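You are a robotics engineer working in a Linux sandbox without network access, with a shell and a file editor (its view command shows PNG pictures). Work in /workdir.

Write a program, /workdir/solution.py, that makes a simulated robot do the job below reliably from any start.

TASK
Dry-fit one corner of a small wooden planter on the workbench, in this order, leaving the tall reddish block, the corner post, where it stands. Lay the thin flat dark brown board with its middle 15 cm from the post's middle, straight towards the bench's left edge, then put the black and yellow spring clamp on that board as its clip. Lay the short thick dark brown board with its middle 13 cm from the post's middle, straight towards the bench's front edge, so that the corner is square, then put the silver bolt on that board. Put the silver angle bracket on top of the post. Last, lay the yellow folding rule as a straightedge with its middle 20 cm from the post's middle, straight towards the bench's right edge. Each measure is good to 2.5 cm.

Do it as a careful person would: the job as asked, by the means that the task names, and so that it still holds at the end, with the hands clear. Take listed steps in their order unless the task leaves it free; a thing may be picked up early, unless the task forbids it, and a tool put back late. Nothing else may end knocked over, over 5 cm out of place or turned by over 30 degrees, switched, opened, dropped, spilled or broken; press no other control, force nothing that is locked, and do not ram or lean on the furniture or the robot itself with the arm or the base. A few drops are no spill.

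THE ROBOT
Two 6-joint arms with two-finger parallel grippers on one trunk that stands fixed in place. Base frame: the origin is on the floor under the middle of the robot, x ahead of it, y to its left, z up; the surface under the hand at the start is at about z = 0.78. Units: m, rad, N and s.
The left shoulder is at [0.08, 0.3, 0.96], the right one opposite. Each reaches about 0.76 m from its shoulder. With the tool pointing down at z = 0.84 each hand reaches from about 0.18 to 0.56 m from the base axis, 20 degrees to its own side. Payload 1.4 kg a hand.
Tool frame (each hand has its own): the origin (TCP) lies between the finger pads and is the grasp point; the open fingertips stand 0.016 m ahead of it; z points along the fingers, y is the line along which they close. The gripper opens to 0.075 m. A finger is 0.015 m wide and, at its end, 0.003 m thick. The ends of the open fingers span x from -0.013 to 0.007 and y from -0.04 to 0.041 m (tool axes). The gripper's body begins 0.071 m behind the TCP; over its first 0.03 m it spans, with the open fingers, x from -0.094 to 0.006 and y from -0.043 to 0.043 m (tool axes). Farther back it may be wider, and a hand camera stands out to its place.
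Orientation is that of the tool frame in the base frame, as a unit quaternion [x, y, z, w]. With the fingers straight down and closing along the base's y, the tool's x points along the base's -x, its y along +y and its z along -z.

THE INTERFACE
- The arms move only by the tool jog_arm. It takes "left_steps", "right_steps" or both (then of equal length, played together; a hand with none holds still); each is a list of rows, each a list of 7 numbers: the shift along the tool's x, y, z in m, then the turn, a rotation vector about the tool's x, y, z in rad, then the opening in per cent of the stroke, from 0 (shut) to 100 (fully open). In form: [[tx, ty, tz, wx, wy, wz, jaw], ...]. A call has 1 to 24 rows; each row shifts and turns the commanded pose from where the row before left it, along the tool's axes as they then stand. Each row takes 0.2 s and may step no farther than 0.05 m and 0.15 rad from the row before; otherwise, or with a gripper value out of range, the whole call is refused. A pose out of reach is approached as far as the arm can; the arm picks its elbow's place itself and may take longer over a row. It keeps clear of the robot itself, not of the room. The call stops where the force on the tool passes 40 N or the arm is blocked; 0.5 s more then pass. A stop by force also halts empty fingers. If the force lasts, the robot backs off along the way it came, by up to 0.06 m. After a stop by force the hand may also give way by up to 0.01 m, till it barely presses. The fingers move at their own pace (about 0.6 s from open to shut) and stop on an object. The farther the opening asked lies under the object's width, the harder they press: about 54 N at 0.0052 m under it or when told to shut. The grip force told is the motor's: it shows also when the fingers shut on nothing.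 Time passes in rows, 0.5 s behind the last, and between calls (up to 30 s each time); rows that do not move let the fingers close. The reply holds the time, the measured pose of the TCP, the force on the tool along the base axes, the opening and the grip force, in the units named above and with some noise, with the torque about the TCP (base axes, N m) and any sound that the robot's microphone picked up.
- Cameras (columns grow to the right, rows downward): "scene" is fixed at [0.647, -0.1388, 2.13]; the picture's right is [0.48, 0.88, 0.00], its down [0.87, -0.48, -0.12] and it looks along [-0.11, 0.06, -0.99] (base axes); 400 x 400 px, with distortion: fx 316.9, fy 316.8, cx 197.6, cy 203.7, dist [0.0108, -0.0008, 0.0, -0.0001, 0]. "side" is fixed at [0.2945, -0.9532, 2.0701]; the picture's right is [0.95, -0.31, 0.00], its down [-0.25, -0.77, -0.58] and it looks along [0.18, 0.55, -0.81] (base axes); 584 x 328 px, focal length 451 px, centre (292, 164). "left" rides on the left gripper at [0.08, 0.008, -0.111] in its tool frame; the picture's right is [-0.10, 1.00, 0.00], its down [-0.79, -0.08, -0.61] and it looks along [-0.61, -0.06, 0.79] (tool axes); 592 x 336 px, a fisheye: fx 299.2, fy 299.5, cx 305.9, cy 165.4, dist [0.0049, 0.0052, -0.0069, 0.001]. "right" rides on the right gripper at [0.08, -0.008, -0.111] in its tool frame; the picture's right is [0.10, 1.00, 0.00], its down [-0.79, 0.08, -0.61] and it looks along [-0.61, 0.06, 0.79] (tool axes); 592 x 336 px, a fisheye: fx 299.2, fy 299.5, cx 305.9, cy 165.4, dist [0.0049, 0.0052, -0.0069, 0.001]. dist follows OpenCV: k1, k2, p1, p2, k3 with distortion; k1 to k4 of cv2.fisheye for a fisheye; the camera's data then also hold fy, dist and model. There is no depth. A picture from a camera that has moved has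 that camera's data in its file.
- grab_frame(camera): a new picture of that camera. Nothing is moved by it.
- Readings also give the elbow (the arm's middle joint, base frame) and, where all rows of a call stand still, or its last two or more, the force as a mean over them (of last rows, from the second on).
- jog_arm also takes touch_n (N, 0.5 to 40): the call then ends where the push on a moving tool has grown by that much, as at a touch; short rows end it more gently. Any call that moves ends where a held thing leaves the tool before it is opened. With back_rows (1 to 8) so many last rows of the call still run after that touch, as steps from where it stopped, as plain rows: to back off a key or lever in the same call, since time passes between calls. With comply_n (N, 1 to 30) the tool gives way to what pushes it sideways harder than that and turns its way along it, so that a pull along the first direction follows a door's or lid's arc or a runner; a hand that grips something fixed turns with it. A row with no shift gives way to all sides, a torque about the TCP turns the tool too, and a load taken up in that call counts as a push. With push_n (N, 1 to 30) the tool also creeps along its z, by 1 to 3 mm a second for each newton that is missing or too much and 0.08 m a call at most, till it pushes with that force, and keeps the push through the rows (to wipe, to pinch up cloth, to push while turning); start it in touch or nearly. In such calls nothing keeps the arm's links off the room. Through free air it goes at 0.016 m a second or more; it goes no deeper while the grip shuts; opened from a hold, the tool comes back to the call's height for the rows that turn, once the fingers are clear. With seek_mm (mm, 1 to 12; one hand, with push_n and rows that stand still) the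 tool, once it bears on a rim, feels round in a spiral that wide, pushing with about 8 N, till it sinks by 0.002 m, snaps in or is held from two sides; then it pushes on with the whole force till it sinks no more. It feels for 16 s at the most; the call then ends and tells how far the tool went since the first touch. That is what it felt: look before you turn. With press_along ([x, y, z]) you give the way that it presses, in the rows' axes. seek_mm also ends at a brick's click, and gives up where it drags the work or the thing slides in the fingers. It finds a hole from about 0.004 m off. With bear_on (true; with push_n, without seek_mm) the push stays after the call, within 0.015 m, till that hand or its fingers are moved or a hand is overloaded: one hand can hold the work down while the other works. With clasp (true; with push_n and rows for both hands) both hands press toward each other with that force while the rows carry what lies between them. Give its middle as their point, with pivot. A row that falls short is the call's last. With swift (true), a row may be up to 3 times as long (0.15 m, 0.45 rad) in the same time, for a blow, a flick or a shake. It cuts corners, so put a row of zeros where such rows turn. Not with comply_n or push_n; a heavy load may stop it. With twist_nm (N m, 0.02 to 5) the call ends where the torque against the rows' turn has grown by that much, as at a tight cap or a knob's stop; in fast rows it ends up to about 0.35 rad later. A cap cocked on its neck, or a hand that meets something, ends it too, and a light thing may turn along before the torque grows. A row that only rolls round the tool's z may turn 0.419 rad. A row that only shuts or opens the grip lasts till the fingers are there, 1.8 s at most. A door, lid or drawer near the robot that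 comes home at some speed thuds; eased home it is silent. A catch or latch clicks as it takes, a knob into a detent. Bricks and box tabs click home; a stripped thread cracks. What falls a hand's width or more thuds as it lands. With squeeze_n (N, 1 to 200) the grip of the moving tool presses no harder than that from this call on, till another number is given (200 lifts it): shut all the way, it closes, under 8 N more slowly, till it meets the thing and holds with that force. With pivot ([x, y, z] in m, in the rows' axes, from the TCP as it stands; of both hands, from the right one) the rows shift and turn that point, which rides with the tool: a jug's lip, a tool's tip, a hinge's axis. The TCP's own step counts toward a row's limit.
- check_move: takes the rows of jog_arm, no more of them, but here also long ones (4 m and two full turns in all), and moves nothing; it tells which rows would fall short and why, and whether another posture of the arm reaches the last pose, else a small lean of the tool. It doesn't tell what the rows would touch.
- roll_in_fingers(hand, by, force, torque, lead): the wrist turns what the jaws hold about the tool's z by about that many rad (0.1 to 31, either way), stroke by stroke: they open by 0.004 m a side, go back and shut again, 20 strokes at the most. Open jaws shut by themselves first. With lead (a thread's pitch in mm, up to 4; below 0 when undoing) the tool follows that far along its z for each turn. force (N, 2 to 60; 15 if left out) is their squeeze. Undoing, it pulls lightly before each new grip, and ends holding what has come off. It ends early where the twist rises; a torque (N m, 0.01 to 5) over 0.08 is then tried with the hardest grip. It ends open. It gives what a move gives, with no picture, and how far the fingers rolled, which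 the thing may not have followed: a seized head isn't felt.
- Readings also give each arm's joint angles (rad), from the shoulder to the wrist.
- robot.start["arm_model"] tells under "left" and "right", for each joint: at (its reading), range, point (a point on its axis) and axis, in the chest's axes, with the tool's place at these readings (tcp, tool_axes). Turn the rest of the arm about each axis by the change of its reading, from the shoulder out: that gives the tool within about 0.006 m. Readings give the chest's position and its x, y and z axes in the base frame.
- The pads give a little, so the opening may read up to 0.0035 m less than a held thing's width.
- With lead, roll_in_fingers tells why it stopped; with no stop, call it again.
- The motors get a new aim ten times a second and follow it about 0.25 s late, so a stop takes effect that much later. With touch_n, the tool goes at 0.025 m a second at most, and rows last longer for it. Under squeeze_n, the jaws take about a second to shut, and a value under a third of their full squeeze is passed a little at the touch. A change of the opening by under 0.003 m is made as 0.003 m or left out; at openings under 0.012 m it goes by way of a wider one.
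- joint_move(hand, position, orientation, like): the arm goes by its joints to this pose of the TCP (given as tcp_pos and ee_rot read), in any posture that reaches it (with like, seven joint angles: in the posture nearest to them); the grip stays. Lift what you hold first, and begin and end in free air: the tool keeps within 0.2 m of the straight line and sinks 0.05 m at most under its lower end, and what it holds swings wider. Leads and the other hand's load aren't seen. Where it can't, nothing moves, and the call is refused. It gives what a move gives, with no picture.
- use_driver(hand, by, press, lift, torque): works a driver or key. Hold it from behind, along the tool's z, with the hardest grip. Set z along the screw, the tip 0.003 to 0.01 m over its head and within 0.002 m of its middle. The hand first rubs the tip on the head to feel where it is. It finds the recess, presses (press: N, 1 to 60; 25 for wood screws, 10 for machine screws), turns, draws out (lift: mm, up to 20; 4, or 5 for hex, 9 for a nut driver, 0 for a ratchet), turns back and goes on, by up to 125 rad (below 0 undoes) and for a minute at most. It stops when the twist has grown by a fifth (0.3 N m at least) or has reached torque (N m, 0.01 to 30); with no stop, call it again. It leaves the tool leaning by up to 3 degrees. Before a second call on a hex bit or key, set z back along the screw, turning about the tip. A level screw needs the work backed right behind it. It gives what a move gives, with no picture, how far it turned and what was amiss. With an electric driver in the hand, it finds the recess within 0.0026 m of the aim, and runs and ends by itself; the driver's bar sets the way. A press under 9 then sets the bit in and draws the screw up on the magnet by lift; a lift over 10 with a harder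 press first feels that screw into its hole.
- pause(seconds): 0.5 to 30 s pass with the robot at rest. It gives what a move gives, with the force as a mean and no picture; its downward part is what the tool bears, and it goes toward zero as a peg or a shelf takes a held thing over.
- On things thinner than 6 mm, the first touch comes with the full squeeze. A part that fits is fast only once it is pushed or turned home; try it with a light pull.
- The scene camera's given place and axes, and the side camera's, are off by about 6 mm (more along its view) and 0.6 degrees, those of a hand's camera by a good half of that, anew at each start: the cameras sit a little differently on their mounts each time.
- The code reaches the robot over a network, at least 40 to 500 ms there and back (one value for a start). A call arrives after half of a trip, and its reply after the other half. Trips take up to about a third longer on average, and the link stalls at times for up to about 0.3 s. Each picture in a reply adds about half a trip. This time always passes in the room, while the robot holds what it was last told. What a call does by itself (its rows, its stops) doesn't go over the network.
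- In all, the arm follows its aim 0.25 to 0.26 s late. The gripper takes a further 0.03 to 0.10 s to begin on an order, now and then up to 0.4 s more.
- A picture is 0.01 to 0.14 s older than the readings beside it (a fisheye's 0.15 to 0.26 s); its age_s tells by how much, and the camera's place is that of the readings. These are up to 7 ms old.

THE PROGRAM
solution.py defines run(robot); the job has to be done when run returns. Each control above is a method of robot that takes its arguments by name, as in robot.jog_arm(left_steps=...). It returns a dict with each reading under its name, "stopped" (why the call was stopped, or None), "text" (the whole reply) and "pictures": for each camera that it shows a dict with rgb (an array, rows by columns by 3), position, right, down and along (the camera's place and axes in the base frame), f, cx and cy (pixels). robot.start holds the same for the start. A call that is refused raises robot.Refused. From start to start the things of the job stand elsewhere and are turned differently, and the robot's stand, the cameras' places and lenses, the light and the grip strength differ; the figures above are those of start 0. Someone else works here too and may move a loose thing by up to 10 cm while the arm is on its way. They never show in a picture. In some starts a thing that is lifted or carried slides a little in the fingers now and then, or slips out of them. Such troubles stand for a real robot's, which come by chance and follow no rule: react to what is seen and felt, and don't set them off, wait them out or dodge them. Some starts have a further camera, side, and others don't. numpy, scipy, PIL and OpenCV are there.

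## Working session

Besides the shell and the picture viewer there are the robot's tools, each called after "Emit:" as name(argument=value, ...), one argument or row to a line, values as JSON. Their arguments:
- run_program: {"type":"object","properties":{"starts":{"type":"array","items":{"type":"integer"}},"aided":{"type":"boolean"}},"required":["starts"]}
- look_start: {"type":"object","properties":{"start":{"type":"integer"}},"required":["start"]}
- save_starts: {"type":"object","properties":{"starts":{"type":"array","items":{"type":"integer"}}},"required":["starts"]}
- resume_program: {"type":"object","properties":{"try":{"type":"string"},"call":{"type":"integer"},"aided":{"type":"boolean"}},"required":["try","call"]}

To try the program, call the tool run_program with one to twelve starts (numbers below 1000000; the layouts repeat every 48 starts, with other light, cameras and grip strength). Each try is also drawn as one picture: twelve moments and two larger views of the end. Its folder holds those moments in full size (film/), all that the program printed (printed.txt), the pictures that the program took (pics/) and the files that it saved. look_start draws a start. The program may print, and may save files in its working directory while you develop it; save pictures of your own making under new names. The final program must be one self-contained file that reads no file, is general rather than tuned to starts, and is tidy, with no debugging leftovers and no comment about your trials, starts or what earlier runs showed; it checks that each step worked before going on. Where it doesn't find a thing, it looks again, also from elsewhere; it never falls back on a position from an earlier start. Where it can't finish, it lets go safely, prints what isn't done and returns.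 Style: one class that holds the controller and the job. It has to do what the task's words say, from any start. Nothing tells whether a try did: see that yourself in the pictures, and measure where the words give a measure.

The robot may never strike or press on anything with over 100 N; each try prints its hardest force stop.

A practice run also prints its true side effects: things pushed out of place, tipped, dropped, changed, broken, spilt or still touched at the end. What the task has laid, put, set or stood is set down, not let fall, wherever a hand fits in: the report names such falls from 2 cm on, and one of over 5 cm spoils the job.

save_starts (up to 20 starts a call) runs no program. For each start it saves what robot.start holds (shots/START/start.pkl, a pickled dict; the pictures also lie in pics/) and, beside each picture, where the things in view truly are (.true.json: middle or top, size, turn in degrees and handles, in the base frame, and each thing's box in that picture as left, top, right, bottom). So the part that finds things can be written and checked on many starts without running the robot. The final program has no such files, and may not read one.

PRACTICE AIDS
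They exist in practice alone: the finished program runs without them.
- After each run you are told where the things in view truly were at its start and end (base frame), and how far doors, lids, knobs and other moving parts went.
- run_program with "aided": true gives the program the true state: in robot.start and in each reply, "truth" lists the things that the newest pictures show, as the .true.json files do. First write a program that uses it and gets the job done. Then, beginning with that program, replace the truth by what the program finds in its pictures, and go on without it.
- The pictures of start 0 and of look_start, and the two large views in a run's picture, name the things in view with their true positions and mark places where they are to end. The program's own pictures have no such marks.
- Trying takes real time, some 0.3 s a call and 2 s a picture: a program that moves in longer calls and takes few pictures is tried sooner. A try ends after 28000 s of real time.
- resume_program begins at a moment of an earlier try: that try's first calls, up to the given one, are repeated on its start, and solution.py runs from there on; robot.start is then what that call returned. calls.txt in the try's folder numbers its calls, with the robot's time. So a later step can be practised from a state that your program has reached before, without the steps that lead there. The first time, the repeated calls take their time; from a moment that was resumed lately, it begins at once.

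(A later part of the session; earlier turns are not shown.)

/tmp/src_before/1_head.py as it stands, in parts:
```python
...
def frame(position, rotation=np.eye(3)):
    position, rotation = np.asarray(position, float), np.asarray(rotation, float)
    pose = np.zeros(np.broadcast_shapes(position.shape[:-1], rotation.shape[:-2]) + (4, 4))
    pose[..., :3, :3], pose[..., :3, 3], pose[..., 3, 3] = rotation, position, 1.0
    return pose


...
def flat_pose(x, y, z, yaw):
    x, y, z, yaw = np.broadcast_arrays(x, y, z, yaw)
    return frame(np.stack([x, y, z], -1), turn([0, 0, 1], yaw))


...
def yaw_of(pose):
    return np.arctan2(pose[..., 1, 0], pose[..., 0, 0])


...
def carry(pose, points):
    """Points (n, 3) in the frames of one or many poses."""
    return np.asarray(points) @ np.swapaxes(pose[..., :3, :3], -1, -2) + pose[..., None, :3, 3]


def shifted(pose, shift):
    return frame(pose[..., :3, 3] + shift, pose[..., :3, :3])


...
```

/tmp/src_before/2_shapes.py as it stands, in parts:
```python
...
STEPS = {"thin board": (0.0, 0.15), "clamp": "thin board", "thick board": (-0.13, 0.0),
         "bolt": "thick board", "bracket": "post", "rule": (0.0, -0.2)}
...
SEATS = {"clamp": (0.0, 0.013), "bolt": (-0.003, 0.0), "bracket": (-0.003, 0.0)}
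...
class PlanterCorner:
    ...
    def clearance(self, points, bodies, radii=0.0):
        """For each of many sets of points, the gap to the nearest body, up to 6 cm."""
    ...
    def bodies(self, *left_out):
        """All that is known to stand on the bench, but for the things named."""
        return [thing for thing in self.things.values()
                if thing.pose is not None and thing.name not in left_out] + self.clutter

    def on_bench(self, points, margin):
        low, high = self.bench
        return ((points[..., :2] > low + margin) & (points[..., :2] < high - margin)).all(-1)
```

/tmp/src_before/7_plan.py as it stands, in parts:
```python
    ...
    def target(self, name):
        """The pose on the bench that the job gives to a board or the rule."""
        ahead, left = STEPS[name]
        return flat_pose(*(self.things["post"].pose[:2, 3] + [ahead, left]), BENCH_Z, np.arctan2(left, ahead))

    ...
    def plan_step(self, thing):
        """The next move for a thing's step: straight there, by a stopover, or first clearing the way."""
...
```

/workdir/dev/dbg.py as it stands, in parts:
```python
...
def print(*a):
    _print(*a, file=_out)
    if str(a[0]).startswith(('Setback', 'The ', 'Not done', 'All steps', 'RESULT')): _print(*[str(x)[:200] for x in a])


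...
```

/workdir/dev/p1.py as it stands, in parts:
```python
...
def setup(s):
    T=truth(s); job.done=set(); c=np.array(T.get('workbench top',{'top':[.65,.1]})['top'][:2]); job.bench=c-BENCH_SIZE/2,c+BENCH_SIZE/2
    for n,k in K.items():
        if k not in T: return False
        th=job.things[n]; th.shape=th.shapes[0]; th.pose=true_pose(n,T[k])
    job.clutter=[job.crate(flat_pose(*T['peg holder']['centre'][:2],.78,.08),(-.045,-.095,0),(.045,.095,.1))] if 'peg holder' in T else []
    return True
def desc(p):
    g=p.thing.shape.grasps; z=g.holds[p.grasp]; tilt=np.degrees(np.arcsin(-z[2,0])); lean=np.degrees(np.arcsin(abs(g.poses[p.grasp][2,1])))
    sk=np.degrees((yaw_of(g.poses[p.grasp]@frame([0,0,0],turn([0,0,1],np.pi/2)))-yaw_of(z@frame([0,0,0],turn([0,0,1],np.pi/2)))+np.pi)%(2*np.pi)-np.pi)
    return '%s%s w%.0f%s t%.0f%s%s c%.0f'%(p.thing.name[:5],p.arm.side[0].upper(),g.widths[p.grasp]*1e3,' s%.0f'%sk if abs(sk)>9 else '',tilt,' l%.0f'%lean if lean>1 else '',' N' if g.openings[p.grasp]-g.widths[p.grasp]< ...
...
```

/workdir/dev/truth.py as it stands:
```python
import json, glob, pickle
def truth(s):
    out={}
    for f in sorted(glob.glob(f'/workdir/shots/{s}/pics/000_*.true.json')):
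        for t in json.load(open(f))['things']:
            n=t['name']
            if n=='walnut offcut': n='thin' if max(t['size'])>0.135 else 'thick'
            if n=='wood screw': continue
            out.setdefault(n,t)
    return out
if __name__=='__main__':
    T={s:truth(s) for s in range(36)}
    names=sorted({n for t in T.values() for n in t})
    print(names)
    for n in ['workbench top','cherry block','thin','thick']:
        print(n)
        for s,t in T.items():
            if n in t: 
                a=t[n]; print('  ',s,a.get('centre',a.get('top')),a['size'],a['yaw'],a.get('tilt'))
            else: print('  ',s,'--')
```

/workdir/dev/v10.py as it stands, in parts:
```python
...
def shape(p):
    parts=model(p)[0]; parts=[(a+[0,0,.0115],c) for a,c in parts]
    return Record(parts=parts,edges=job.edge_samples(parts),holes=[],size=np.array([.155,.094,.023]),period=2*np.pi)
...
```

View /workdir/runs/022_start212/film.png

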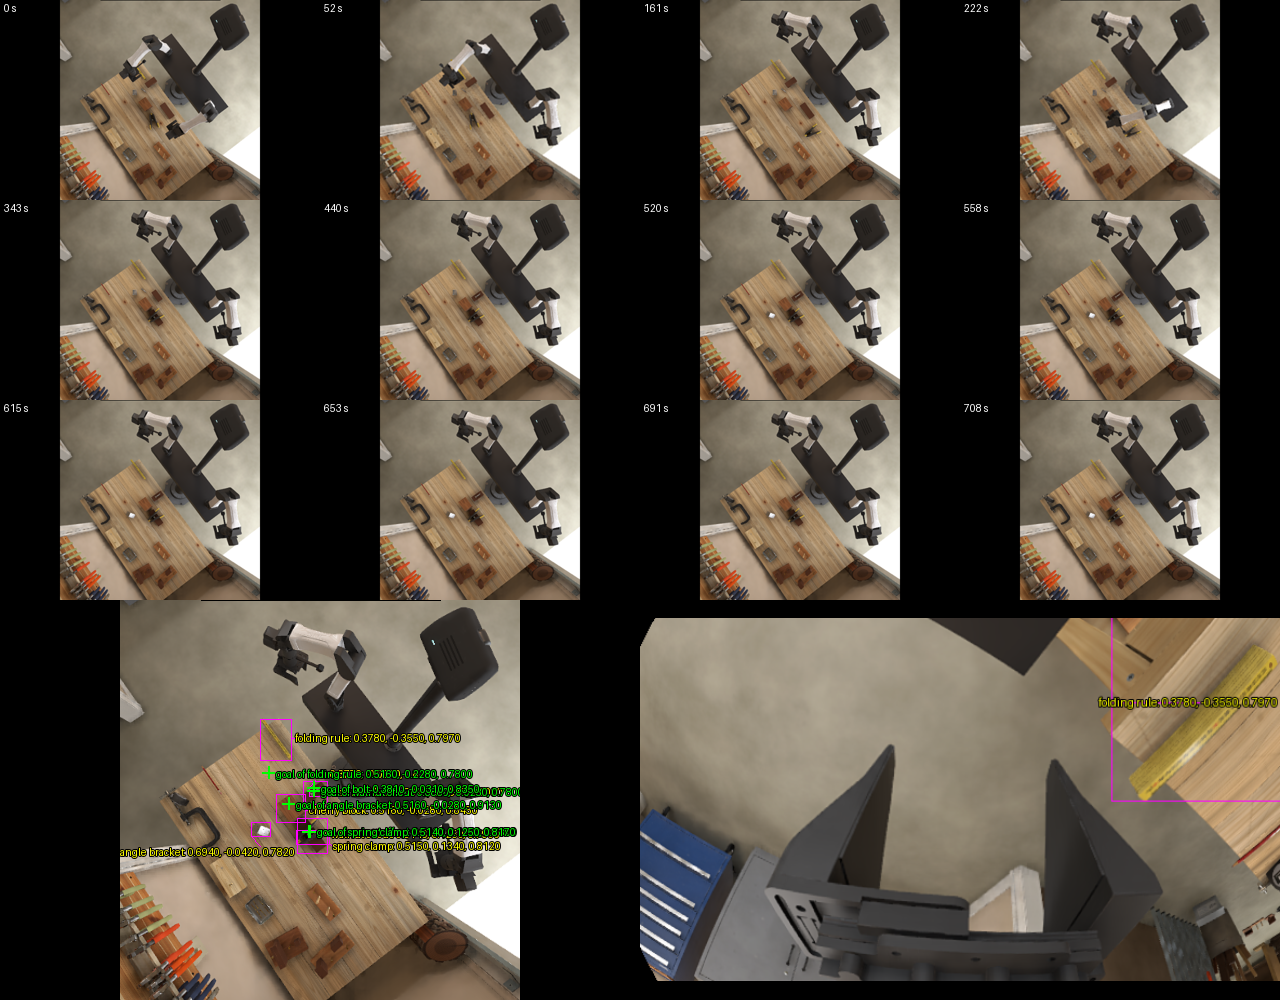

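```bash
cd /workdir; cat dev/p6.py; cat dev/p1.py; for f in runs/0{13,14,15,16,17,18,19,22}_start*/log.txt; do awk -v f=$f '/PICK/{p=$4} /left the tool/&&/STOP/{s=1; print f, p, $6,$7} s&&/ adopt /{ }' $f; done 2>/dev/null
```

```text
# planner on synthetic layouts: dev layouts jittered, small things turned at random
from p1 import *
def gaps():
    T=list(job.things.values())
    return min(job.clearance(carry(a.pose,a.shape.skin)[None],[b])[0] for a in T for b in T+job.clutter if a is not b)
def make(seed):
    rng=np.random.default_rng(seed)
    while True:
        s=rng.integers(36)
        if not setup(s): continue
        for n,th in job.things.items():
            d=rng.uniform(-.025,.025,2)*(1 if n not in SEATS else 1.6)
            if n=='post': d[0]=min(d[0],.715-th.pose[0,3])
            if n in SEATS: d[0]=min(d[0],{'bracket':.75,'bolt':.72,'clamp':.62}[n]-th.pose[0,3])
            th.pose=flat_pose(*(th.pose[:2,3]+d),.78,rng.uniform(-3.2,3.2) if n in SEATS else yaw_of(th.pose))
        if gaps()>.012 and all(job.on_bench(t.pose[:3,3],.012) for t in job.things.values()): return s
def play():
    line=''
    for n in STEPS:
        th=job.things[n]
        for k in range(6):
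            p=job.plan_step(th)
            if p is None: return line+' | FAIL '+n+' at %.2f %.2f %.0f'%(*th.pose[:2,3],np.degrees(yaw_of(th.pose)))
            p.thing.pose=p.goal if p.goal[2,2]>.999 else flat_pose(*p.goal[:2,3],.91,yaw_of(p.goal)); line+=' | '+desc(p)
            if p.thing is th and (p.goal[2,3]>.79 or (not isinstance(STEPS[n],str) and len(p.goals.poses)==26)):
                if p.goal[2,3]<.79: th.pose=job.target(n)
                break
            line+=' ASIDE'
        else: return line+' | FAIL loop '+n
        job.done.add(n)
    return line
if __name__=='__main__':
    if sys.argv[1]=='gaps':
        print(sorted(round(gaps()*1e3) for s in range(36) if setup(s))); sys.exit()
    for seed in range(int(sys.argv[1]),int(sys.argv[2])):
        s=make(seed); head='%d(%d) post %.2f %.2f:'%(seed,s,*job.things['post'].pose[:2,3]); print(head,play(),flush=True)
from rp import *
from truth import truth
import time
t0=time.time(); job=PlanterCorner(Fake(pickle.load(open('/workdir/shots/0/start.pkl','rb'))))
if sys.argv[1:2]==['0']: print(time.time()-t0,job.arms['left'].limits.round(2).tolist())
K={'post':'cherry block','thin board':'thin','thick board':'thick','rule':'folding rule','clamp':'spring clamp','bracket':'angle bracket','bolt':'bolt'}
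def setup(s):
    T=truth(s); job.done=set(); c=np.array(T.get('workbench top',{'top':[.65,.1]})['top'][:2]); job.bench=c-BENCH_SIZE/2,c+BENCH_SIZE/2
    for n,k in K.items():
        if k not in T: return False
        th=job.things[n]; th.shape=th.shapes[0]; th.pose=true_pose(n,T[k])
    job.clutter=[job.crate(flat_pose(*T['peg holder']['centre'][:2],.78,.08),(-.045,-.095,0),(.045,.095,.1))] if 'peg holder' in T else []
    return True
def desc(p):
    g=p.thing.shape.grasps; z=g.holds[p.grasp]; tilt=np.degrees(np.arcsin(-z[2,0])); lean=np.degrees(np.arcsin(abs(g.poses[p.grasp][2,1])))
    sk=np.degrees((yaw_of(g.poses[p.grasp]@frame([0,0,0],turn([0,0,1],np.pi/2)))-yaw_of(z@frame([0,0,0],turn([0,0,1],np.pi/2)))+np.pi)%(2*np.pi)-np.pi)
    return '%s%s w%.0f%s t%.0f%s%s c%.0f'%(p.thing.name[:5],p.arm.side[0].upper(),g.widths[p.grasp]*1e3,' s%.0f'%sk if abs(sk)>9 else '',tilt,' l%.0f'%lean if lean>1 else '',' N' if g.openings[p.grasp]-g.widths[p.grasp]<.0145 else '',p.cost)
if __name__=='__main__':
  for s in map(int,sys.argv[1:]):
    if not setup(s): print(s,'incomplete'); continue
    line='%2d post %.2f %.2f:'%(s,*job.things['post'].pose[:2,3]); t0=time.time()
    for n in STEPS:
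        th=job.things[n]
        for k in range(5):
            p=job.plan_step(th)
            if p is None: line+=' | FAIL '+n; break
            p.thing.pose=p.goal; line+=' | '+desc(p)+(' TIP' if p.goal[2,2]<.999 else '')
            if p.thing is th and (p.goal[2,3]>.79 or (not isinstance(STEPS[n],str) and len(p.goals.poses)==26)):
                if p.goal[2,3]<.79:
                    d=job.target(n)[0,3]-p.goal[0,3]
                    if d>.02: line+=' push%.0f'%(d*100); th.pose=job.target(n)
                break
            line+=' ASIDE'
        job.done.add(n)
    print(line,'%.0fs'%(time.time()-t0),flush=True)
runs/013_start24/log.txt bolt 6 (right
runs/013_start9/log.txt bolt 7 (right
runs/015_start25/log.txt bolt 6 (right
runs/017_start20/log.txt bracket 1 (right
runs/017_start21/log.txt bracket 5 (right
runs/018_start32/log.txt bracket 5 (right
runs/018_start32/log.txt rule 5 (right
runs/019_start110/log.txt clamp 6 (left
runs/022_start192/log.txt rule 4 (right
runs/022_start212/log.txt bracket 6 (right
```

```bash
cd /workdir; cat src/3_arm.py src/6_path.py
```

```text
    # ------------------------------------------------------------------ kinematics

    def build_arm(self, side):
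        """The arm's joints at zero readings, and its camera's place on the tool."""
        start = self.robot.start
        model = start["arm_model"][side]
        points = np.array(model["point"])[JOINTS] + start["chest position"]
        axes = unit(np.array(model["axis"])[JOINTS])
        tool = frame(np.add(model["tcp"], start["chest position"]), np.transpose(model["tool_axes"]))
        for j, angle in enumerate(np.array(model["at"])[JOINTS]):
            rotation = turn(axes[j], -angle)
            undo = frame(points[j] - rotation @ points[j], rotation)
            points[j:], axes[j:], tool = carry(undo, points[j:]), axes[j:] @ rotation.T, undo @ tool
        tool[:3, :3] = np.round(tool[:3, :3])
        wrist = np.array([points[5, 0], points[4, 1], points[4, 2]])
        arm = Record(side=side, sign=1 if side == "left" else -1, points=points, axes=np.round(axes),
                     tool=tool, wrist=carry(inverse(tool), [wrist])[0],
                     limits=np.array(model["range"])[JOINTS], opening=STROKE, held=None, grip=None, way_out=None)
        arm.aim = self.chain(arm, self.read_joints(arm))[0]
        arm.camera = inverse(arm.aim) @ self.given_pose(start["pictures"][side])
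        return arm

    @staticmethod
    def chain(arm, joints):
        """The tool's pose and the joints' places for one or many postures."""
        pose, places = frame(np.zeros(joints.shape[:-1] + (3,))), []
        for j in range(6):
            places.append(carry(pose, arm.points[j:j + 1]))
            rotation = turn(arm.axes[j], joints[..., j])
            pose = pose @ frame(arm.points[j] - rotation @ arm.points[j], rotation)
        return pose @ arm.tool, np.concatenate(places, -2)

    def solve(self, arm, poses):
        """Postures for tool poses, and how much reach is left (below zero: out of reach)."""
        x_axis, z_axis = poses[..., :3, 0], poses[..., :3, 2]
        base, shoulder, elbow, bend_point, hand_point = arm.points[:5]
        wrist = carry(poses, [arm.wrist])[..., 0, :] - [base[0], base[1], shoulder[2]]
        heading = np.arctan2(wrist[..., 1], wrist[..., 0])
        outward = np.stack([np.cos(heading), np.sin(heading), 0 * heading], -1)
        pitch = np.arctan2((z_axis * outward).sum(-1), z_axis[..., 2]) % (2 * np.pi)
        link = hand_point[2] - bend_point[2]
        out = (wrist * outward).sum(-1) - (shoulder - base)[0] - link * np.sin(pitch)
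        up = wrist[..., 2] - link * np.cos(pitch)
        upper, lower = np.linalg.norm(elbow - shoulder), np.linalg.norm(bend_point - elbow)
        span = np.hypot(out, up)
        bend = np.arccos(np.clip((span ** 2 - upper ** 2 - lower ** 2) / (2 * upper * lower), -1, 1))
        raised = np.arctan2(out, up) - np.arctan2(lower * np.sin(bend), upper + lower * np.cos(bend))
        folded = bend + np.arctan2(*(bend_point - elbow)[[0, 2]] * [-1, 1])
        swing = np.arcsin(np.clip(np.cross(outward, z_axis)[..., 2], -1, 1))
        pivot = outward * np.cos(pitch)[..., None] - np.sin(pitch)[..., None] * [0, 0, 1]
        roll = np.arctan2((np.cross(pivot, x_axis) * z_axis).sum(-1), (pivot * x_axis).sum(-1))
        joints = np.stack([-arm.sign * heading, raised, folded, pitch - raised - folded,
                           np.pi / 2 + arm.sign * swing, -arm.sign * roll], -1)
        return joints, np.minimum(upper + lower - span, 0.1 * self.joint_room(arm, joints))

    def joint_room(self, arm, joints):
        """How far the postures are from the nearest stop that the motors keep to."""
        read = joints - self.calibration[OFFSET[arm.side]]
        return np.minimum(read - arm.limits[:, 0], arm.limits[:, 1] - read).min(-1)

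    def read_joints(self, arm):
        return np.array(self.reply[arm.side + "_joint angles"])[JOINTS]

    def joint_error(self, arm, calibration=None):
        calibration = self.calibration if calibration is None else calibration
        return calibration[OFFSET[arm.side]] + calibration[PLAY[arm.side]]

    def posture(self, arm):
        """An arm's true joint angles, as far as the calibration knows them."""
        return self.read_joints(arm) + self.joint_error(arm)

    def tool_pose(self, arm):
        return self.chain(arm, self.posture(arm))[0]

    def grip_width(self, arm):
        return self.reply[arm.side + "_grip_width"]

    # ------------------------------------------------------------------ motion

    @staticmethod
    def rows_through(arm, aims):
        """Rows that take the arm's aim through these poses, none of them too long."""
        rows = []
        for aim in aims:
            start, change = arm.aim, change_between(arm.aim, aim)
            count = int(max(np.linalg.norm(change[:3]) / 0.048, np.linalg.norm(change[3:]) / 0.146)) + 1
            for share in np.arange(1, count + 1) / count:
                step = inverse(arm.aim) @ nudged(start, share * change)
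                rows.append(np.r_[step[:3, 3], Rotation.from_matrix(step[:3, :3]).as_rotvec(),
                                  min(100 * arm.opening / STROKE, 100)].tolist())
                arm.aim = nudged(start, share * change)
        return rows

    def jog(self, aims):
        """Play a list of aims for each side given."""
        rows = {side + "_steps": self.rows_through(self.arms[side], path) for side, path in aims.items()}
        count, trouble = max(map(len, rows.values())), None
        for steps in rows.values():
            steps += [[0.0] * 6 + steps[-1][6:]] * (count - len(steps))
        for first in range(0, count, 24):
            try:
                self.reply = self.robot.jog_arm(**{key: steps[first:first + 24] for key, steps in rows.items()})
                trouble = self.reply["stopped"]
            except self.robot.Refused as refusal:
                trouble = str(refusal)
            if trouble:
                break
        for arm in map(self.arms.get, aims):
            if trouble or gap_between(arm.aim, self.chain(arm, self.read_joints(arm))[0]) > 0.045:
                self.reset_aim(arm)
        if trouble:
            raise Setback(trouble)

    def reset_aim(self, arm):
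        """Tell an arm to stay just where it is, so that its aim is known again."""
        position, orientation, angles = (self.reply[arm.side + key] for key in ("_tcp_pos", "_ee_rot", "_joint angles"))
        arm.aim = self.chain(arm, self.read_joints(arm))[0]
        with suppress(self.robot.Refused):
            self.reply = self.robot.joint_move(hand=arm.side, position=position, orientation=orientation, like=angles)

    def paced(self, arm, postures, pace):
        """A posture for each row of a joint path that starts and ends gently and goes at most `pace` m a row."""
        fine = np.vstack([np.linspace(a, b, 30) for a, b in zip(postures, postures[1:])])
        shifts = np.linalg.norm(np.diff(self.chain(arm, fine)[0][:, :3, 3], axis=0), axis=1)
        rows = np.r_[0, np.cumsum(np.maximum(shifts, np.abs(np.diff(fine, axis=0)).max(1) / 3.5) / pace + 1e-9)]
        count = int(rows[-1]) + 2
        weights = np.minimum(np.minimum(np.arange(count) + 1, count - np.arange(count)) / 2, 1)
        marks = np.cumsum(weights) / weights.sum() * rows[-1]
        return np.stack([np.interp(marks, rows, column) for column in fine.T], -1)

    def aims_along(self, arm, path, pace):
        """Aims that take an arm along a joint path, running ahead of each joint by as much as it trails."""
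        read = self.read_joints(arm)
        postures = self.paced(arm, np.vstack([read, np.array(path[1:]) - self.joint_error(arm)]), pace)
        lead = self.solve(arm, arm.aim)[0] - read - SAG
        lead[1:4] += (np.clip(lead[2], -0.02, 0.02) - lead[2]) * np.array([-0.5, 1, -0.5])
        slack = np.maximum(SLACK, lead * np.clip(3 * (postures[-1] - read) / SLACK, -1, 1))
        for posture, step in zip(postures, np.diff(postures, axis=0, prepend=[read])):
            lead = np.clip(lead + 6 * step, -slack, slack)
            posture += SAG + lead
        return self.chain(arm, postures)[0]

    def follow(self, paths, pace=0.035):
        """Take arms along joint paths through free air, given by side."""
        for play in map(PLAY.get, paths):
            self.calibration[play], self.doubt[play], self.doubt[:, play] = 0, 0, 0
            self.doubt[play, play] = np.diag(SPREAD[play] ** 2)
        self.jog({side: self.aims_along(self.arms[side], path, pace) for side, path in paths.items()})

    def glide(self, arm, goal, pace=0.015):
        """Move the tool straight to a pose near by. Returns how far from it the tool stays."""
        start = self.tool_pose(arm)
        line = np.array([nudged(start, share * change_between(start, goal)) for share in np.linspace(0, 1, 12)])
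        self.jog({arm.side: self.aims_along(arm, self.solve(arm, line)[0], pace)})
        return gap_between(self.tool_pose(arm), goal)

    def settle(self, arm, goal, pace=0.015):
        """Glide to a pose and mend a small miss, unless the tool is held up."""
        for _ in range(4):
            before, gap = self.tool_pose(arm), self.glide(arm, goal, pace)
            if not 0.003 < gap < 0.014 or gap_between(before, self.tool_pose(arm)) < 0.001:
                break
        return gap

    def set_fingers(self, arm, opening):
        arm.opening = opening
        self.jog({arm.side: [arm.aim]})

    # ------------------------------------------------------------------ paths

    def room_around(self, arm, postures, bodies):
        """For each posture, the gap between the arm with its load and all around it. The post gets a wider berth."""
        points, radii = self.arm_spheres(arm, postures, max(arm.opening, self.grip_width(arm)))
        if arm.held:
            load = carry(self.chain(arm, postures)[0] @ arm.grip.load, arm.held.shape.skin)
            points, radii = np.concatenate([points, load], 1), np.r_[radii, np.zeros(load.shape[1])]
        beside = max(self.bench[1][1], 0.65) if self.bench else 0.65
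        return np.min([self.clearance(points, bodies + [self.trunk], radii),
                       0.65 * self.clearance(points, [body for body in bodies if body.name == "post"], radii),
                       (points[..., 2] - radii).min(1) - BENCH_Z, beside - (np.abs(points[..., 1]) + radii).max(1)], 0)

    def waypoints(self, arm, ends, spread):
        """Random postures round the way between two postures."""
        shares = self.random.uniform(-0.3, 1.3, (900, 1))
        poses = self.chain(arm, ends[0] + shares.clip(0, 1) * (ends[1] - ends[0]))[0]
        way = np.diff(self.chain(arm, ends)[0][:, :3, 3], axis=0)
        shifts = way * ((shares + self.random.normal(0, 0.3, (900, 3))).clip(0, 1) - shares.clip(0, 1))
        shifts += self.random.uniform([-0.07, -0.05, 0], [0.02, 0.05, 0.2], (900, 3)) * [spread, spread, 1]
        postures, reach = self.solve(arm, shifted(poses, shifts * self.random.uniform(0.1, 1.2, (900, 1))))
        postures[:, 3:] += self.random.normal(0, 0.12 * spread ** 2, (900, 3)) * (reach[:, None] < 0.002)
        postures[:, 2:4] = np.clip(postures[:, 2:4], [0.45, -1.35], [2.9, 1.35])
        return postures[(self.joint_room(arm, postures) > 0.03) & (np.abs(postures[:, 4] - np.pi / 2) < 1.25)]

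    @staticmethod
    def thinned(nodes, more, count):
        """Some postures, followed by those of some more that best fill the gaps between them."""
        gaps = np.linalg.norm((more[:, None] - nodes) * LEVERS, axis=2).min(1)
        for _ in range(min(count, len(more))):
            nodes = np.vstack([nodes, more[gaps.argmax()]])
            gaps = np.minimum(gaps, np.linalg.norm((more - nodes[-1]) * LEVERS, axis=1))
        return nodes

    def find_path(self, arm, goal):
        """A short joint path to a posture that keeps clear of everything and keeps a load low, or None."""
        bodies = self.bodies(arm.held.name if arm.held else None)
        nodes = ends = np.array([self.posture(arm), goal])
        end_places = self.chain(arm, ends)[0][:, :3, 3]
        end_gaps = np.minimum(self.room_around(arm, ends, bodies), 0.02) - 0.004

        def clear(postures):
            places = self.chain(arm, postures)[0][:, None, :3, 3]
            wanted = (end_gaps + 0.2 * np.linalg.norm(places - end_places, axis=2)).min(1)
            return self.room_around(arm, postures, bodies) >= np.minimum(wanted, 0.03)

        @cache
        def joined(a, b):
            count = int(np.abs((nodes[b] - nodes[a]) * LEVERS).max() / 0.012) + 3
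            return clear(np.linspace(nodes[a], nodes[b], count)).all()

        if joined(0, 1):
            return list(ends)
        for spread in (1.0, 2.0, 3.0):
            more = np.vstack([ends, self.waypoints(arm, ends, spread)])
            nodes = self.thinned(nodes, more[clear(more)], 160)
            heights = (self.chain(arm, nodes)[0][:, 2, 3] - end_places[:, 2].max()).clip(0) * bool(arm.held)
            lengths = np.linalg.norm((nodes[:, None] - nodes) * LEVERS, axis=2) + 0.002
            neighbours = lengths <= np.sort(lengths)[:, :16].max(1)
            neighbours[:2] = True
            lengths = lengths ** 1.4 * (1 + 15 * (heights[:, None] + heights)) * (neighbours | neighbours.T)
            for _ in range(400):
                before, route = dijkstra(lengths, indices=0, return_predecessors=True)[1], [1]
                if before[1] < 0:
                    break
                while route[0] != 0:
                    route.insert(0, before[route[0]])
                blocked = [pair for pair in zip(route, route[1:]) if not joined(*pair)]
                if not blocked:
                    path = [0]
                    while path[-1] != 1:
                        path.append(next(node for node in reversed(route) if joined(path[-1], node)))
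                    return list(nodes[path])
                for a, b in blocked:
                    lengths[a, b] = lengths[b, a] = 0
        return None

    def travel(self, arm, goal):
        """Take an arm to a posture, round whatever is in the way."""
        path = self.find_path(arm, goal)
        if path is None:
            raise Setback(f"no free way for the {arm.side} arm")
        self.follow({arm.side: path}, 0.025 if arm.held else 0.035)

    def rest_posture(self, arm):
        return np.array([-1.1, -0.2, 2.05, 1.25, np.pi / 2, 0.0]) + self.calibration[OFFSET[arm.side]]

    def park(self, arm):
        """Fold an arm aside, out of the overhead camera's way."""
        if np.abs(self.posture(arm) - self.rest_posture(arm)).max() > 0.1:
            self.travel(arm, self.rest_posture(arm))

    def visit(self, arm, goal):
        """Take an arm to a posture over the bench, with the other one out of its way."""
        self.park(next(other for other in self.arms.values() if other is not arm))
        self.travel(arm, goal)

    def viewpoints(self, arm, target, bodies):
        """Free postures in which an arm's camera has a point in plain view, the best first."""
        yaw, tilt, span = block(np.radians(np.arange(-160, 161, 16)), np.radians(np.arange(-24, 43, 11)),
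                                (0.2, 0.24, 0.29)).T
        axes = tool_axes(yaw, tilt)
        eyes = target - axes @ unit(np.array([-0.45, 0, 0.89])) * span[:, None]
        postures, reach = self.solve(arm, frame(eyes - axes @ arm.camera[:3, 3], axes))
        sight = target + np.linspace(0.15, 1, 18)[:, None] * (eyes - target)[:, None]
        free = ((reach > 0.006) & (self.clearance(sight, bodies) > 0.015)
                & (self.room_around(arm, postures, self.bodies()) > 0.03))
        order = np.argsort(2 * tilt ** 2 + 4 * span + 0.1 * np.abs(postures[:, 5]))
        return postures[order[free[order]]], eyes[order[free[order]]]
```

```bash
cd /workdir; cat > dev/p12.py <<'EOF'
# planner on fallen things: random pose round the place where it was to go
from p1 import *
def fallen(seed):
    rng=np.random.default_rng(seed)
    while not setup(rng.integers(36)): pass
    name=['bracket','bracket','bracket','bolt','clamp','rule','thick board','thin board'][seed%8]
    for t in job.things.values(): t.touched=t.upset=False
    for n in STEPS:
        th=job.things[n]
        if n==name: break
        th.pose=job.target(n) if n not in SEATS else shifted(job.things[STEPS[n]].pose,[0,0,job.things[STEPS[n]].shape.size[2]])@flat_pose(0,0,0,np.pi/2*(n=='clamp'))@frame([*np.negative(SEATS[n]),0])
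        job.done.add(n)
    # things not yet done that overlap placed ones are taken away
    for n in list(STEPS)[list(STEPS).index(name)+1:]:
        o=job.things[n]
        if job.clearance(carry(o.pose,o.shape.skin)[None],[job.things[d] for d in job.done])[0]<.01: o.pose=None
    goal=job.target(name) if name not in SEATS else job.things[STEPS[name]].pose
    a,b=th.pose[:2,3].copy(),goal[:2,3]
    for _ in range(500):
        th.shape=th.shapes[rng.integers(len(th.shapes))]
        xy=a+rng.uniform()*(b-a)+rng.normal(0,.07 if name=='bracket' else .035,2)
        th.pose=flat_pose(*xy,.78,rng.uniform(-3.2,3.2) if name in SEATS else yaw_of(goal)+rng.normal(0,.4))
        if job.clearance(carry(th.pose,th.shape.skin)[None],job.bodies(name))[0]>.001 and job.on_bench(th.pose[:3,3],.02): return th
def where(th):
    return '%s S%d (%.2f %.2f %.0f) rel(%.2f %.2f) gap%.0f'%(th.name[:5],[s is th.shape for s in th.shapes].index(True),*th.pose[:2,3],np.degrees(yaw_of(th.pose)),*(th.pose-job.things['post'].pose)[:2,3],1e3*job.clearance(carry(th.pose,th.shape.skin)[None],job.bodies(th.name))[0])
if __name__=='__main__':
    for seed in range(int(sys.argv[1]),int(sys.argv[2])):
        th=fallen(seed)
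        if th is None: continue
        t0=time.time(); w=where(th); p=job.plan_step(th)
        print(seed,w,desc(p) if p else 'FAIL','%.0fs'%(time.time()-t0),flush=True)
EOF
(OMP_NUM_THREADS=1 timeout 560 python dev/p12.py 0 300 > /tmp/a.txt 2>&1 &
OMP_NUM_THREADS=1 timeout 560 python dev/p12.py 1000 1300 > /tmp/b.txt 2>&1; wait); cat /tmp/a.txt /tmp/b.txt > /tmp/f0.txt; awk '{k=$2" "$3; n[k]++; if(/FAIL/)f[k]++} END{for(k in n) print k, f[k]+0"/"n[k]}' /tmp/f0.txt | sort; grep FAIL /tmp/f0.txt | head -70
```

```text
[[-2.58, 3.02], 0/1
bolt S0 1/76
brack S0 7/46
brack S1 3/40
brack S2 8/47
brack S3 10/56
brack S4 16/39
clamp S0 4/74
rule S0 0/29
rule S1 4/45
thick S0 0/37
thick S1 0/37
thin S0 1/30
thin S1 1/44
8 brack S1 (0.58 0.04 -112) rel(-0.04 -0.08) gap2 FAIL 1s
9 brack S4 (0.65 -0.02 121) rel(0.10 -0.08) gap25 FAIL 0s
36 clamp S0 (0.62 0.16 -101) rel(0.07 0.16) gap8 FAIL 1s
42 brack S3 (0.67 -0.04 -149) rel(0.10 -0.03) gap19 FAIL 0s
45 rule S1 (0.64 -0.18 -93) rel(-0.04 -0.29) gap60 FAIL 0s
57 brack S3 (0.64 -0.03 -39) rel(0.11 0.03) gap23 FAIL 1s
72 brack S4 (0.67 -0.39 79) rel(0.08 -0.35) gap60 FAIL 0s
82 brack S4 (0.69 0.03 -34) rel(0.07 -0.10) gap10 FAIL 0s
88 brack S3 (0.70 -0.11 171) rel(0.11 0.02) gap47 FAIL 0s
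90 brack S2 (0.63 -0.00 177) rel(0.09 -0.00) gap16 FAIL 0s
95 thin  S1 (0.71 0.19 78) rel(0.05 0.15) gap16 FAIL 1s
112 brack S4 (0.65 -0.04 -101) rel(0.08 -0.01) gap15 FAIL 0s
122 brack S4 (0.64 -0.12 118) rel(0.09 -0.09) gap22 FAIL 0s
136 brack S3 (0.74 0.03 113) rel(0.11 0.02) gap55 FAIL 0s
141 rule S1 (0.66 -0.31 -103) rel(-0.00 -0.22) gap51 FAIL 0s
143 thin  S0 (0.67 0.27 53) rel(-0.00 0.16) gap6 FAIL 1s
155 bolt S0 (0.54 -0.01 -55) rel(-0.06 -0.06) gap8 FAIL 0s
160 brack S3 (0.64 -0.04 -29) rel(0.11 0.02) gap31 FAIL 0s
161 brack S2 (0.72 0.05 14) rel(0.09 0.04) gap12 FAIL 0s
169 brack S2 (0.72 0.05 -110) rel(0.11 0.02) gap52 FAIL 0s
186 brack S2 (0.74 0.06 40) rel(0.10 0.04) gap17 FAIL 0s
197 rule S1 (0.68 -0.19 -74) rel(0.00 -0.29) gap60 FAIL 0s
216 brack S4 (0.71 -0.07 -146) rel(0.08 -0.08) gap25 FAIL 0s
233 brack S0 (0.71 0.02 -129) rel(0.14 0.03) gap60 FAIL 0s
234 brack S3 (0.80 0.02 43) rel(0.14 -0.03) gap57 FAIL 0s
248 brack S1 (0.69 -0.09 -175) rel(0.10 0.04) gap31 FAIL 0s
256 brack S3 (0.70 0.02 -129) rel(0.15 -0.04) gap60 FAIL 0s
257 brack S2 (0.75 -0.10 -95) rel(0.21 -0.01) gap60 FAIL 0s
258 brack S4 (0.72 -0.22 155) rel(0.13 -0.09) gap58 FAIL 0s
273 brack S4 (0.69 0.02 131) rel(0.09 -0.03) gap12 FAIL 0s
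281 brack S3 (0.70 -0.06 18) rel(0.11 0.07) gap28 FAIL 0s
296 brack S3 (0.65 0.02 -4) rel(0.08 0.03) gap5 FAIL 0s
1000 brack S2 (0.69 -0.02 11) rel(0.08 0.08) gap5 FAIL 0s
1008 brack S0 (0.78 0.12 177) rel(0.14 0.07) gap49 FAIL 0s
1016 brack S1 (0.62 -0.01 -31) rel(0.08 -0.01) gap4 FAIL 1s
1026 brack S4 (0.47 -0.02 -32) rel(-0.06 -0.07) gap8 FAIL 0s
1034 brack S4 (0.73 -0.11 126) rel(0.13 -0.16) gap60 FAIL 0s
1036 clamp S0 (0.64 0.16 -100) rel(0.09 0.17) gap22 FAIL 1s
1044 clamp S0 (0.72 0.18 116) rel(0.14 0.12) gap25 FAIL 1s
1065 brack S4 (0.72 -0.04 -4) rel(0.04 -0.15) gap60 FAIL 0s
1074 brack S4 (0.79 -0.22 4) rel(0.21 -0.09) gap60 FAIL 0s
1080 brack S0 (0.69 0.01 -73) rel(0.09 -0.04) gap21 FAIL 0s
1090 brack S4 (0.68 -0.11 -4) rel(0.14 -0.02) gap57 FAIL 0s
1096 brack S4 (0.78 -0.00 45) rel(0.22 0.03) gap60 FAIL 0s
1098 brack S0 (0.75 -0.11 -48) rel(0.17 0.01) gap60 FAIL 0s
1105 brack S0 (0.69 -0.08 -54) rel(0.10 -0.04) gap29 FAIL 0s
1138 brack S4 (0.72 0.23 -96) rel(0.17 0.17) gap60 FAIL 0s
1146 brack S2 (0.68 0.01 -135) rel(0.10 0.03) gap53 FAIL 0s
1153 brack S0 (0.73 -0.03 -72) rel(0.08 -0.05) gap16 FAIL 0s
1160 brack S0 (0.62 -0.06 -29) rel(0.07 -0.06) gap1 FAIL 1s
1161 brack S4 (0.65 -0.03 75) rel(0.10 -0.03) gap33 FAIL 0s
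1164 clamp S0 (0.66 0.16 98) rel(0.09 0.10) gap9 FAIL 1s
1245 rule S1 (0.73 -0.07 -124) rel(0.05 -0.18) gap60 FAIL 0s
1280 brack S3 (0.74 0.13 10) rel(0.12 0.01) gap45 FAIL 0s
1288 brack S2 (0.74 0.03 -8) rel(0.10 0.01) gap23 FAIL 0s
```

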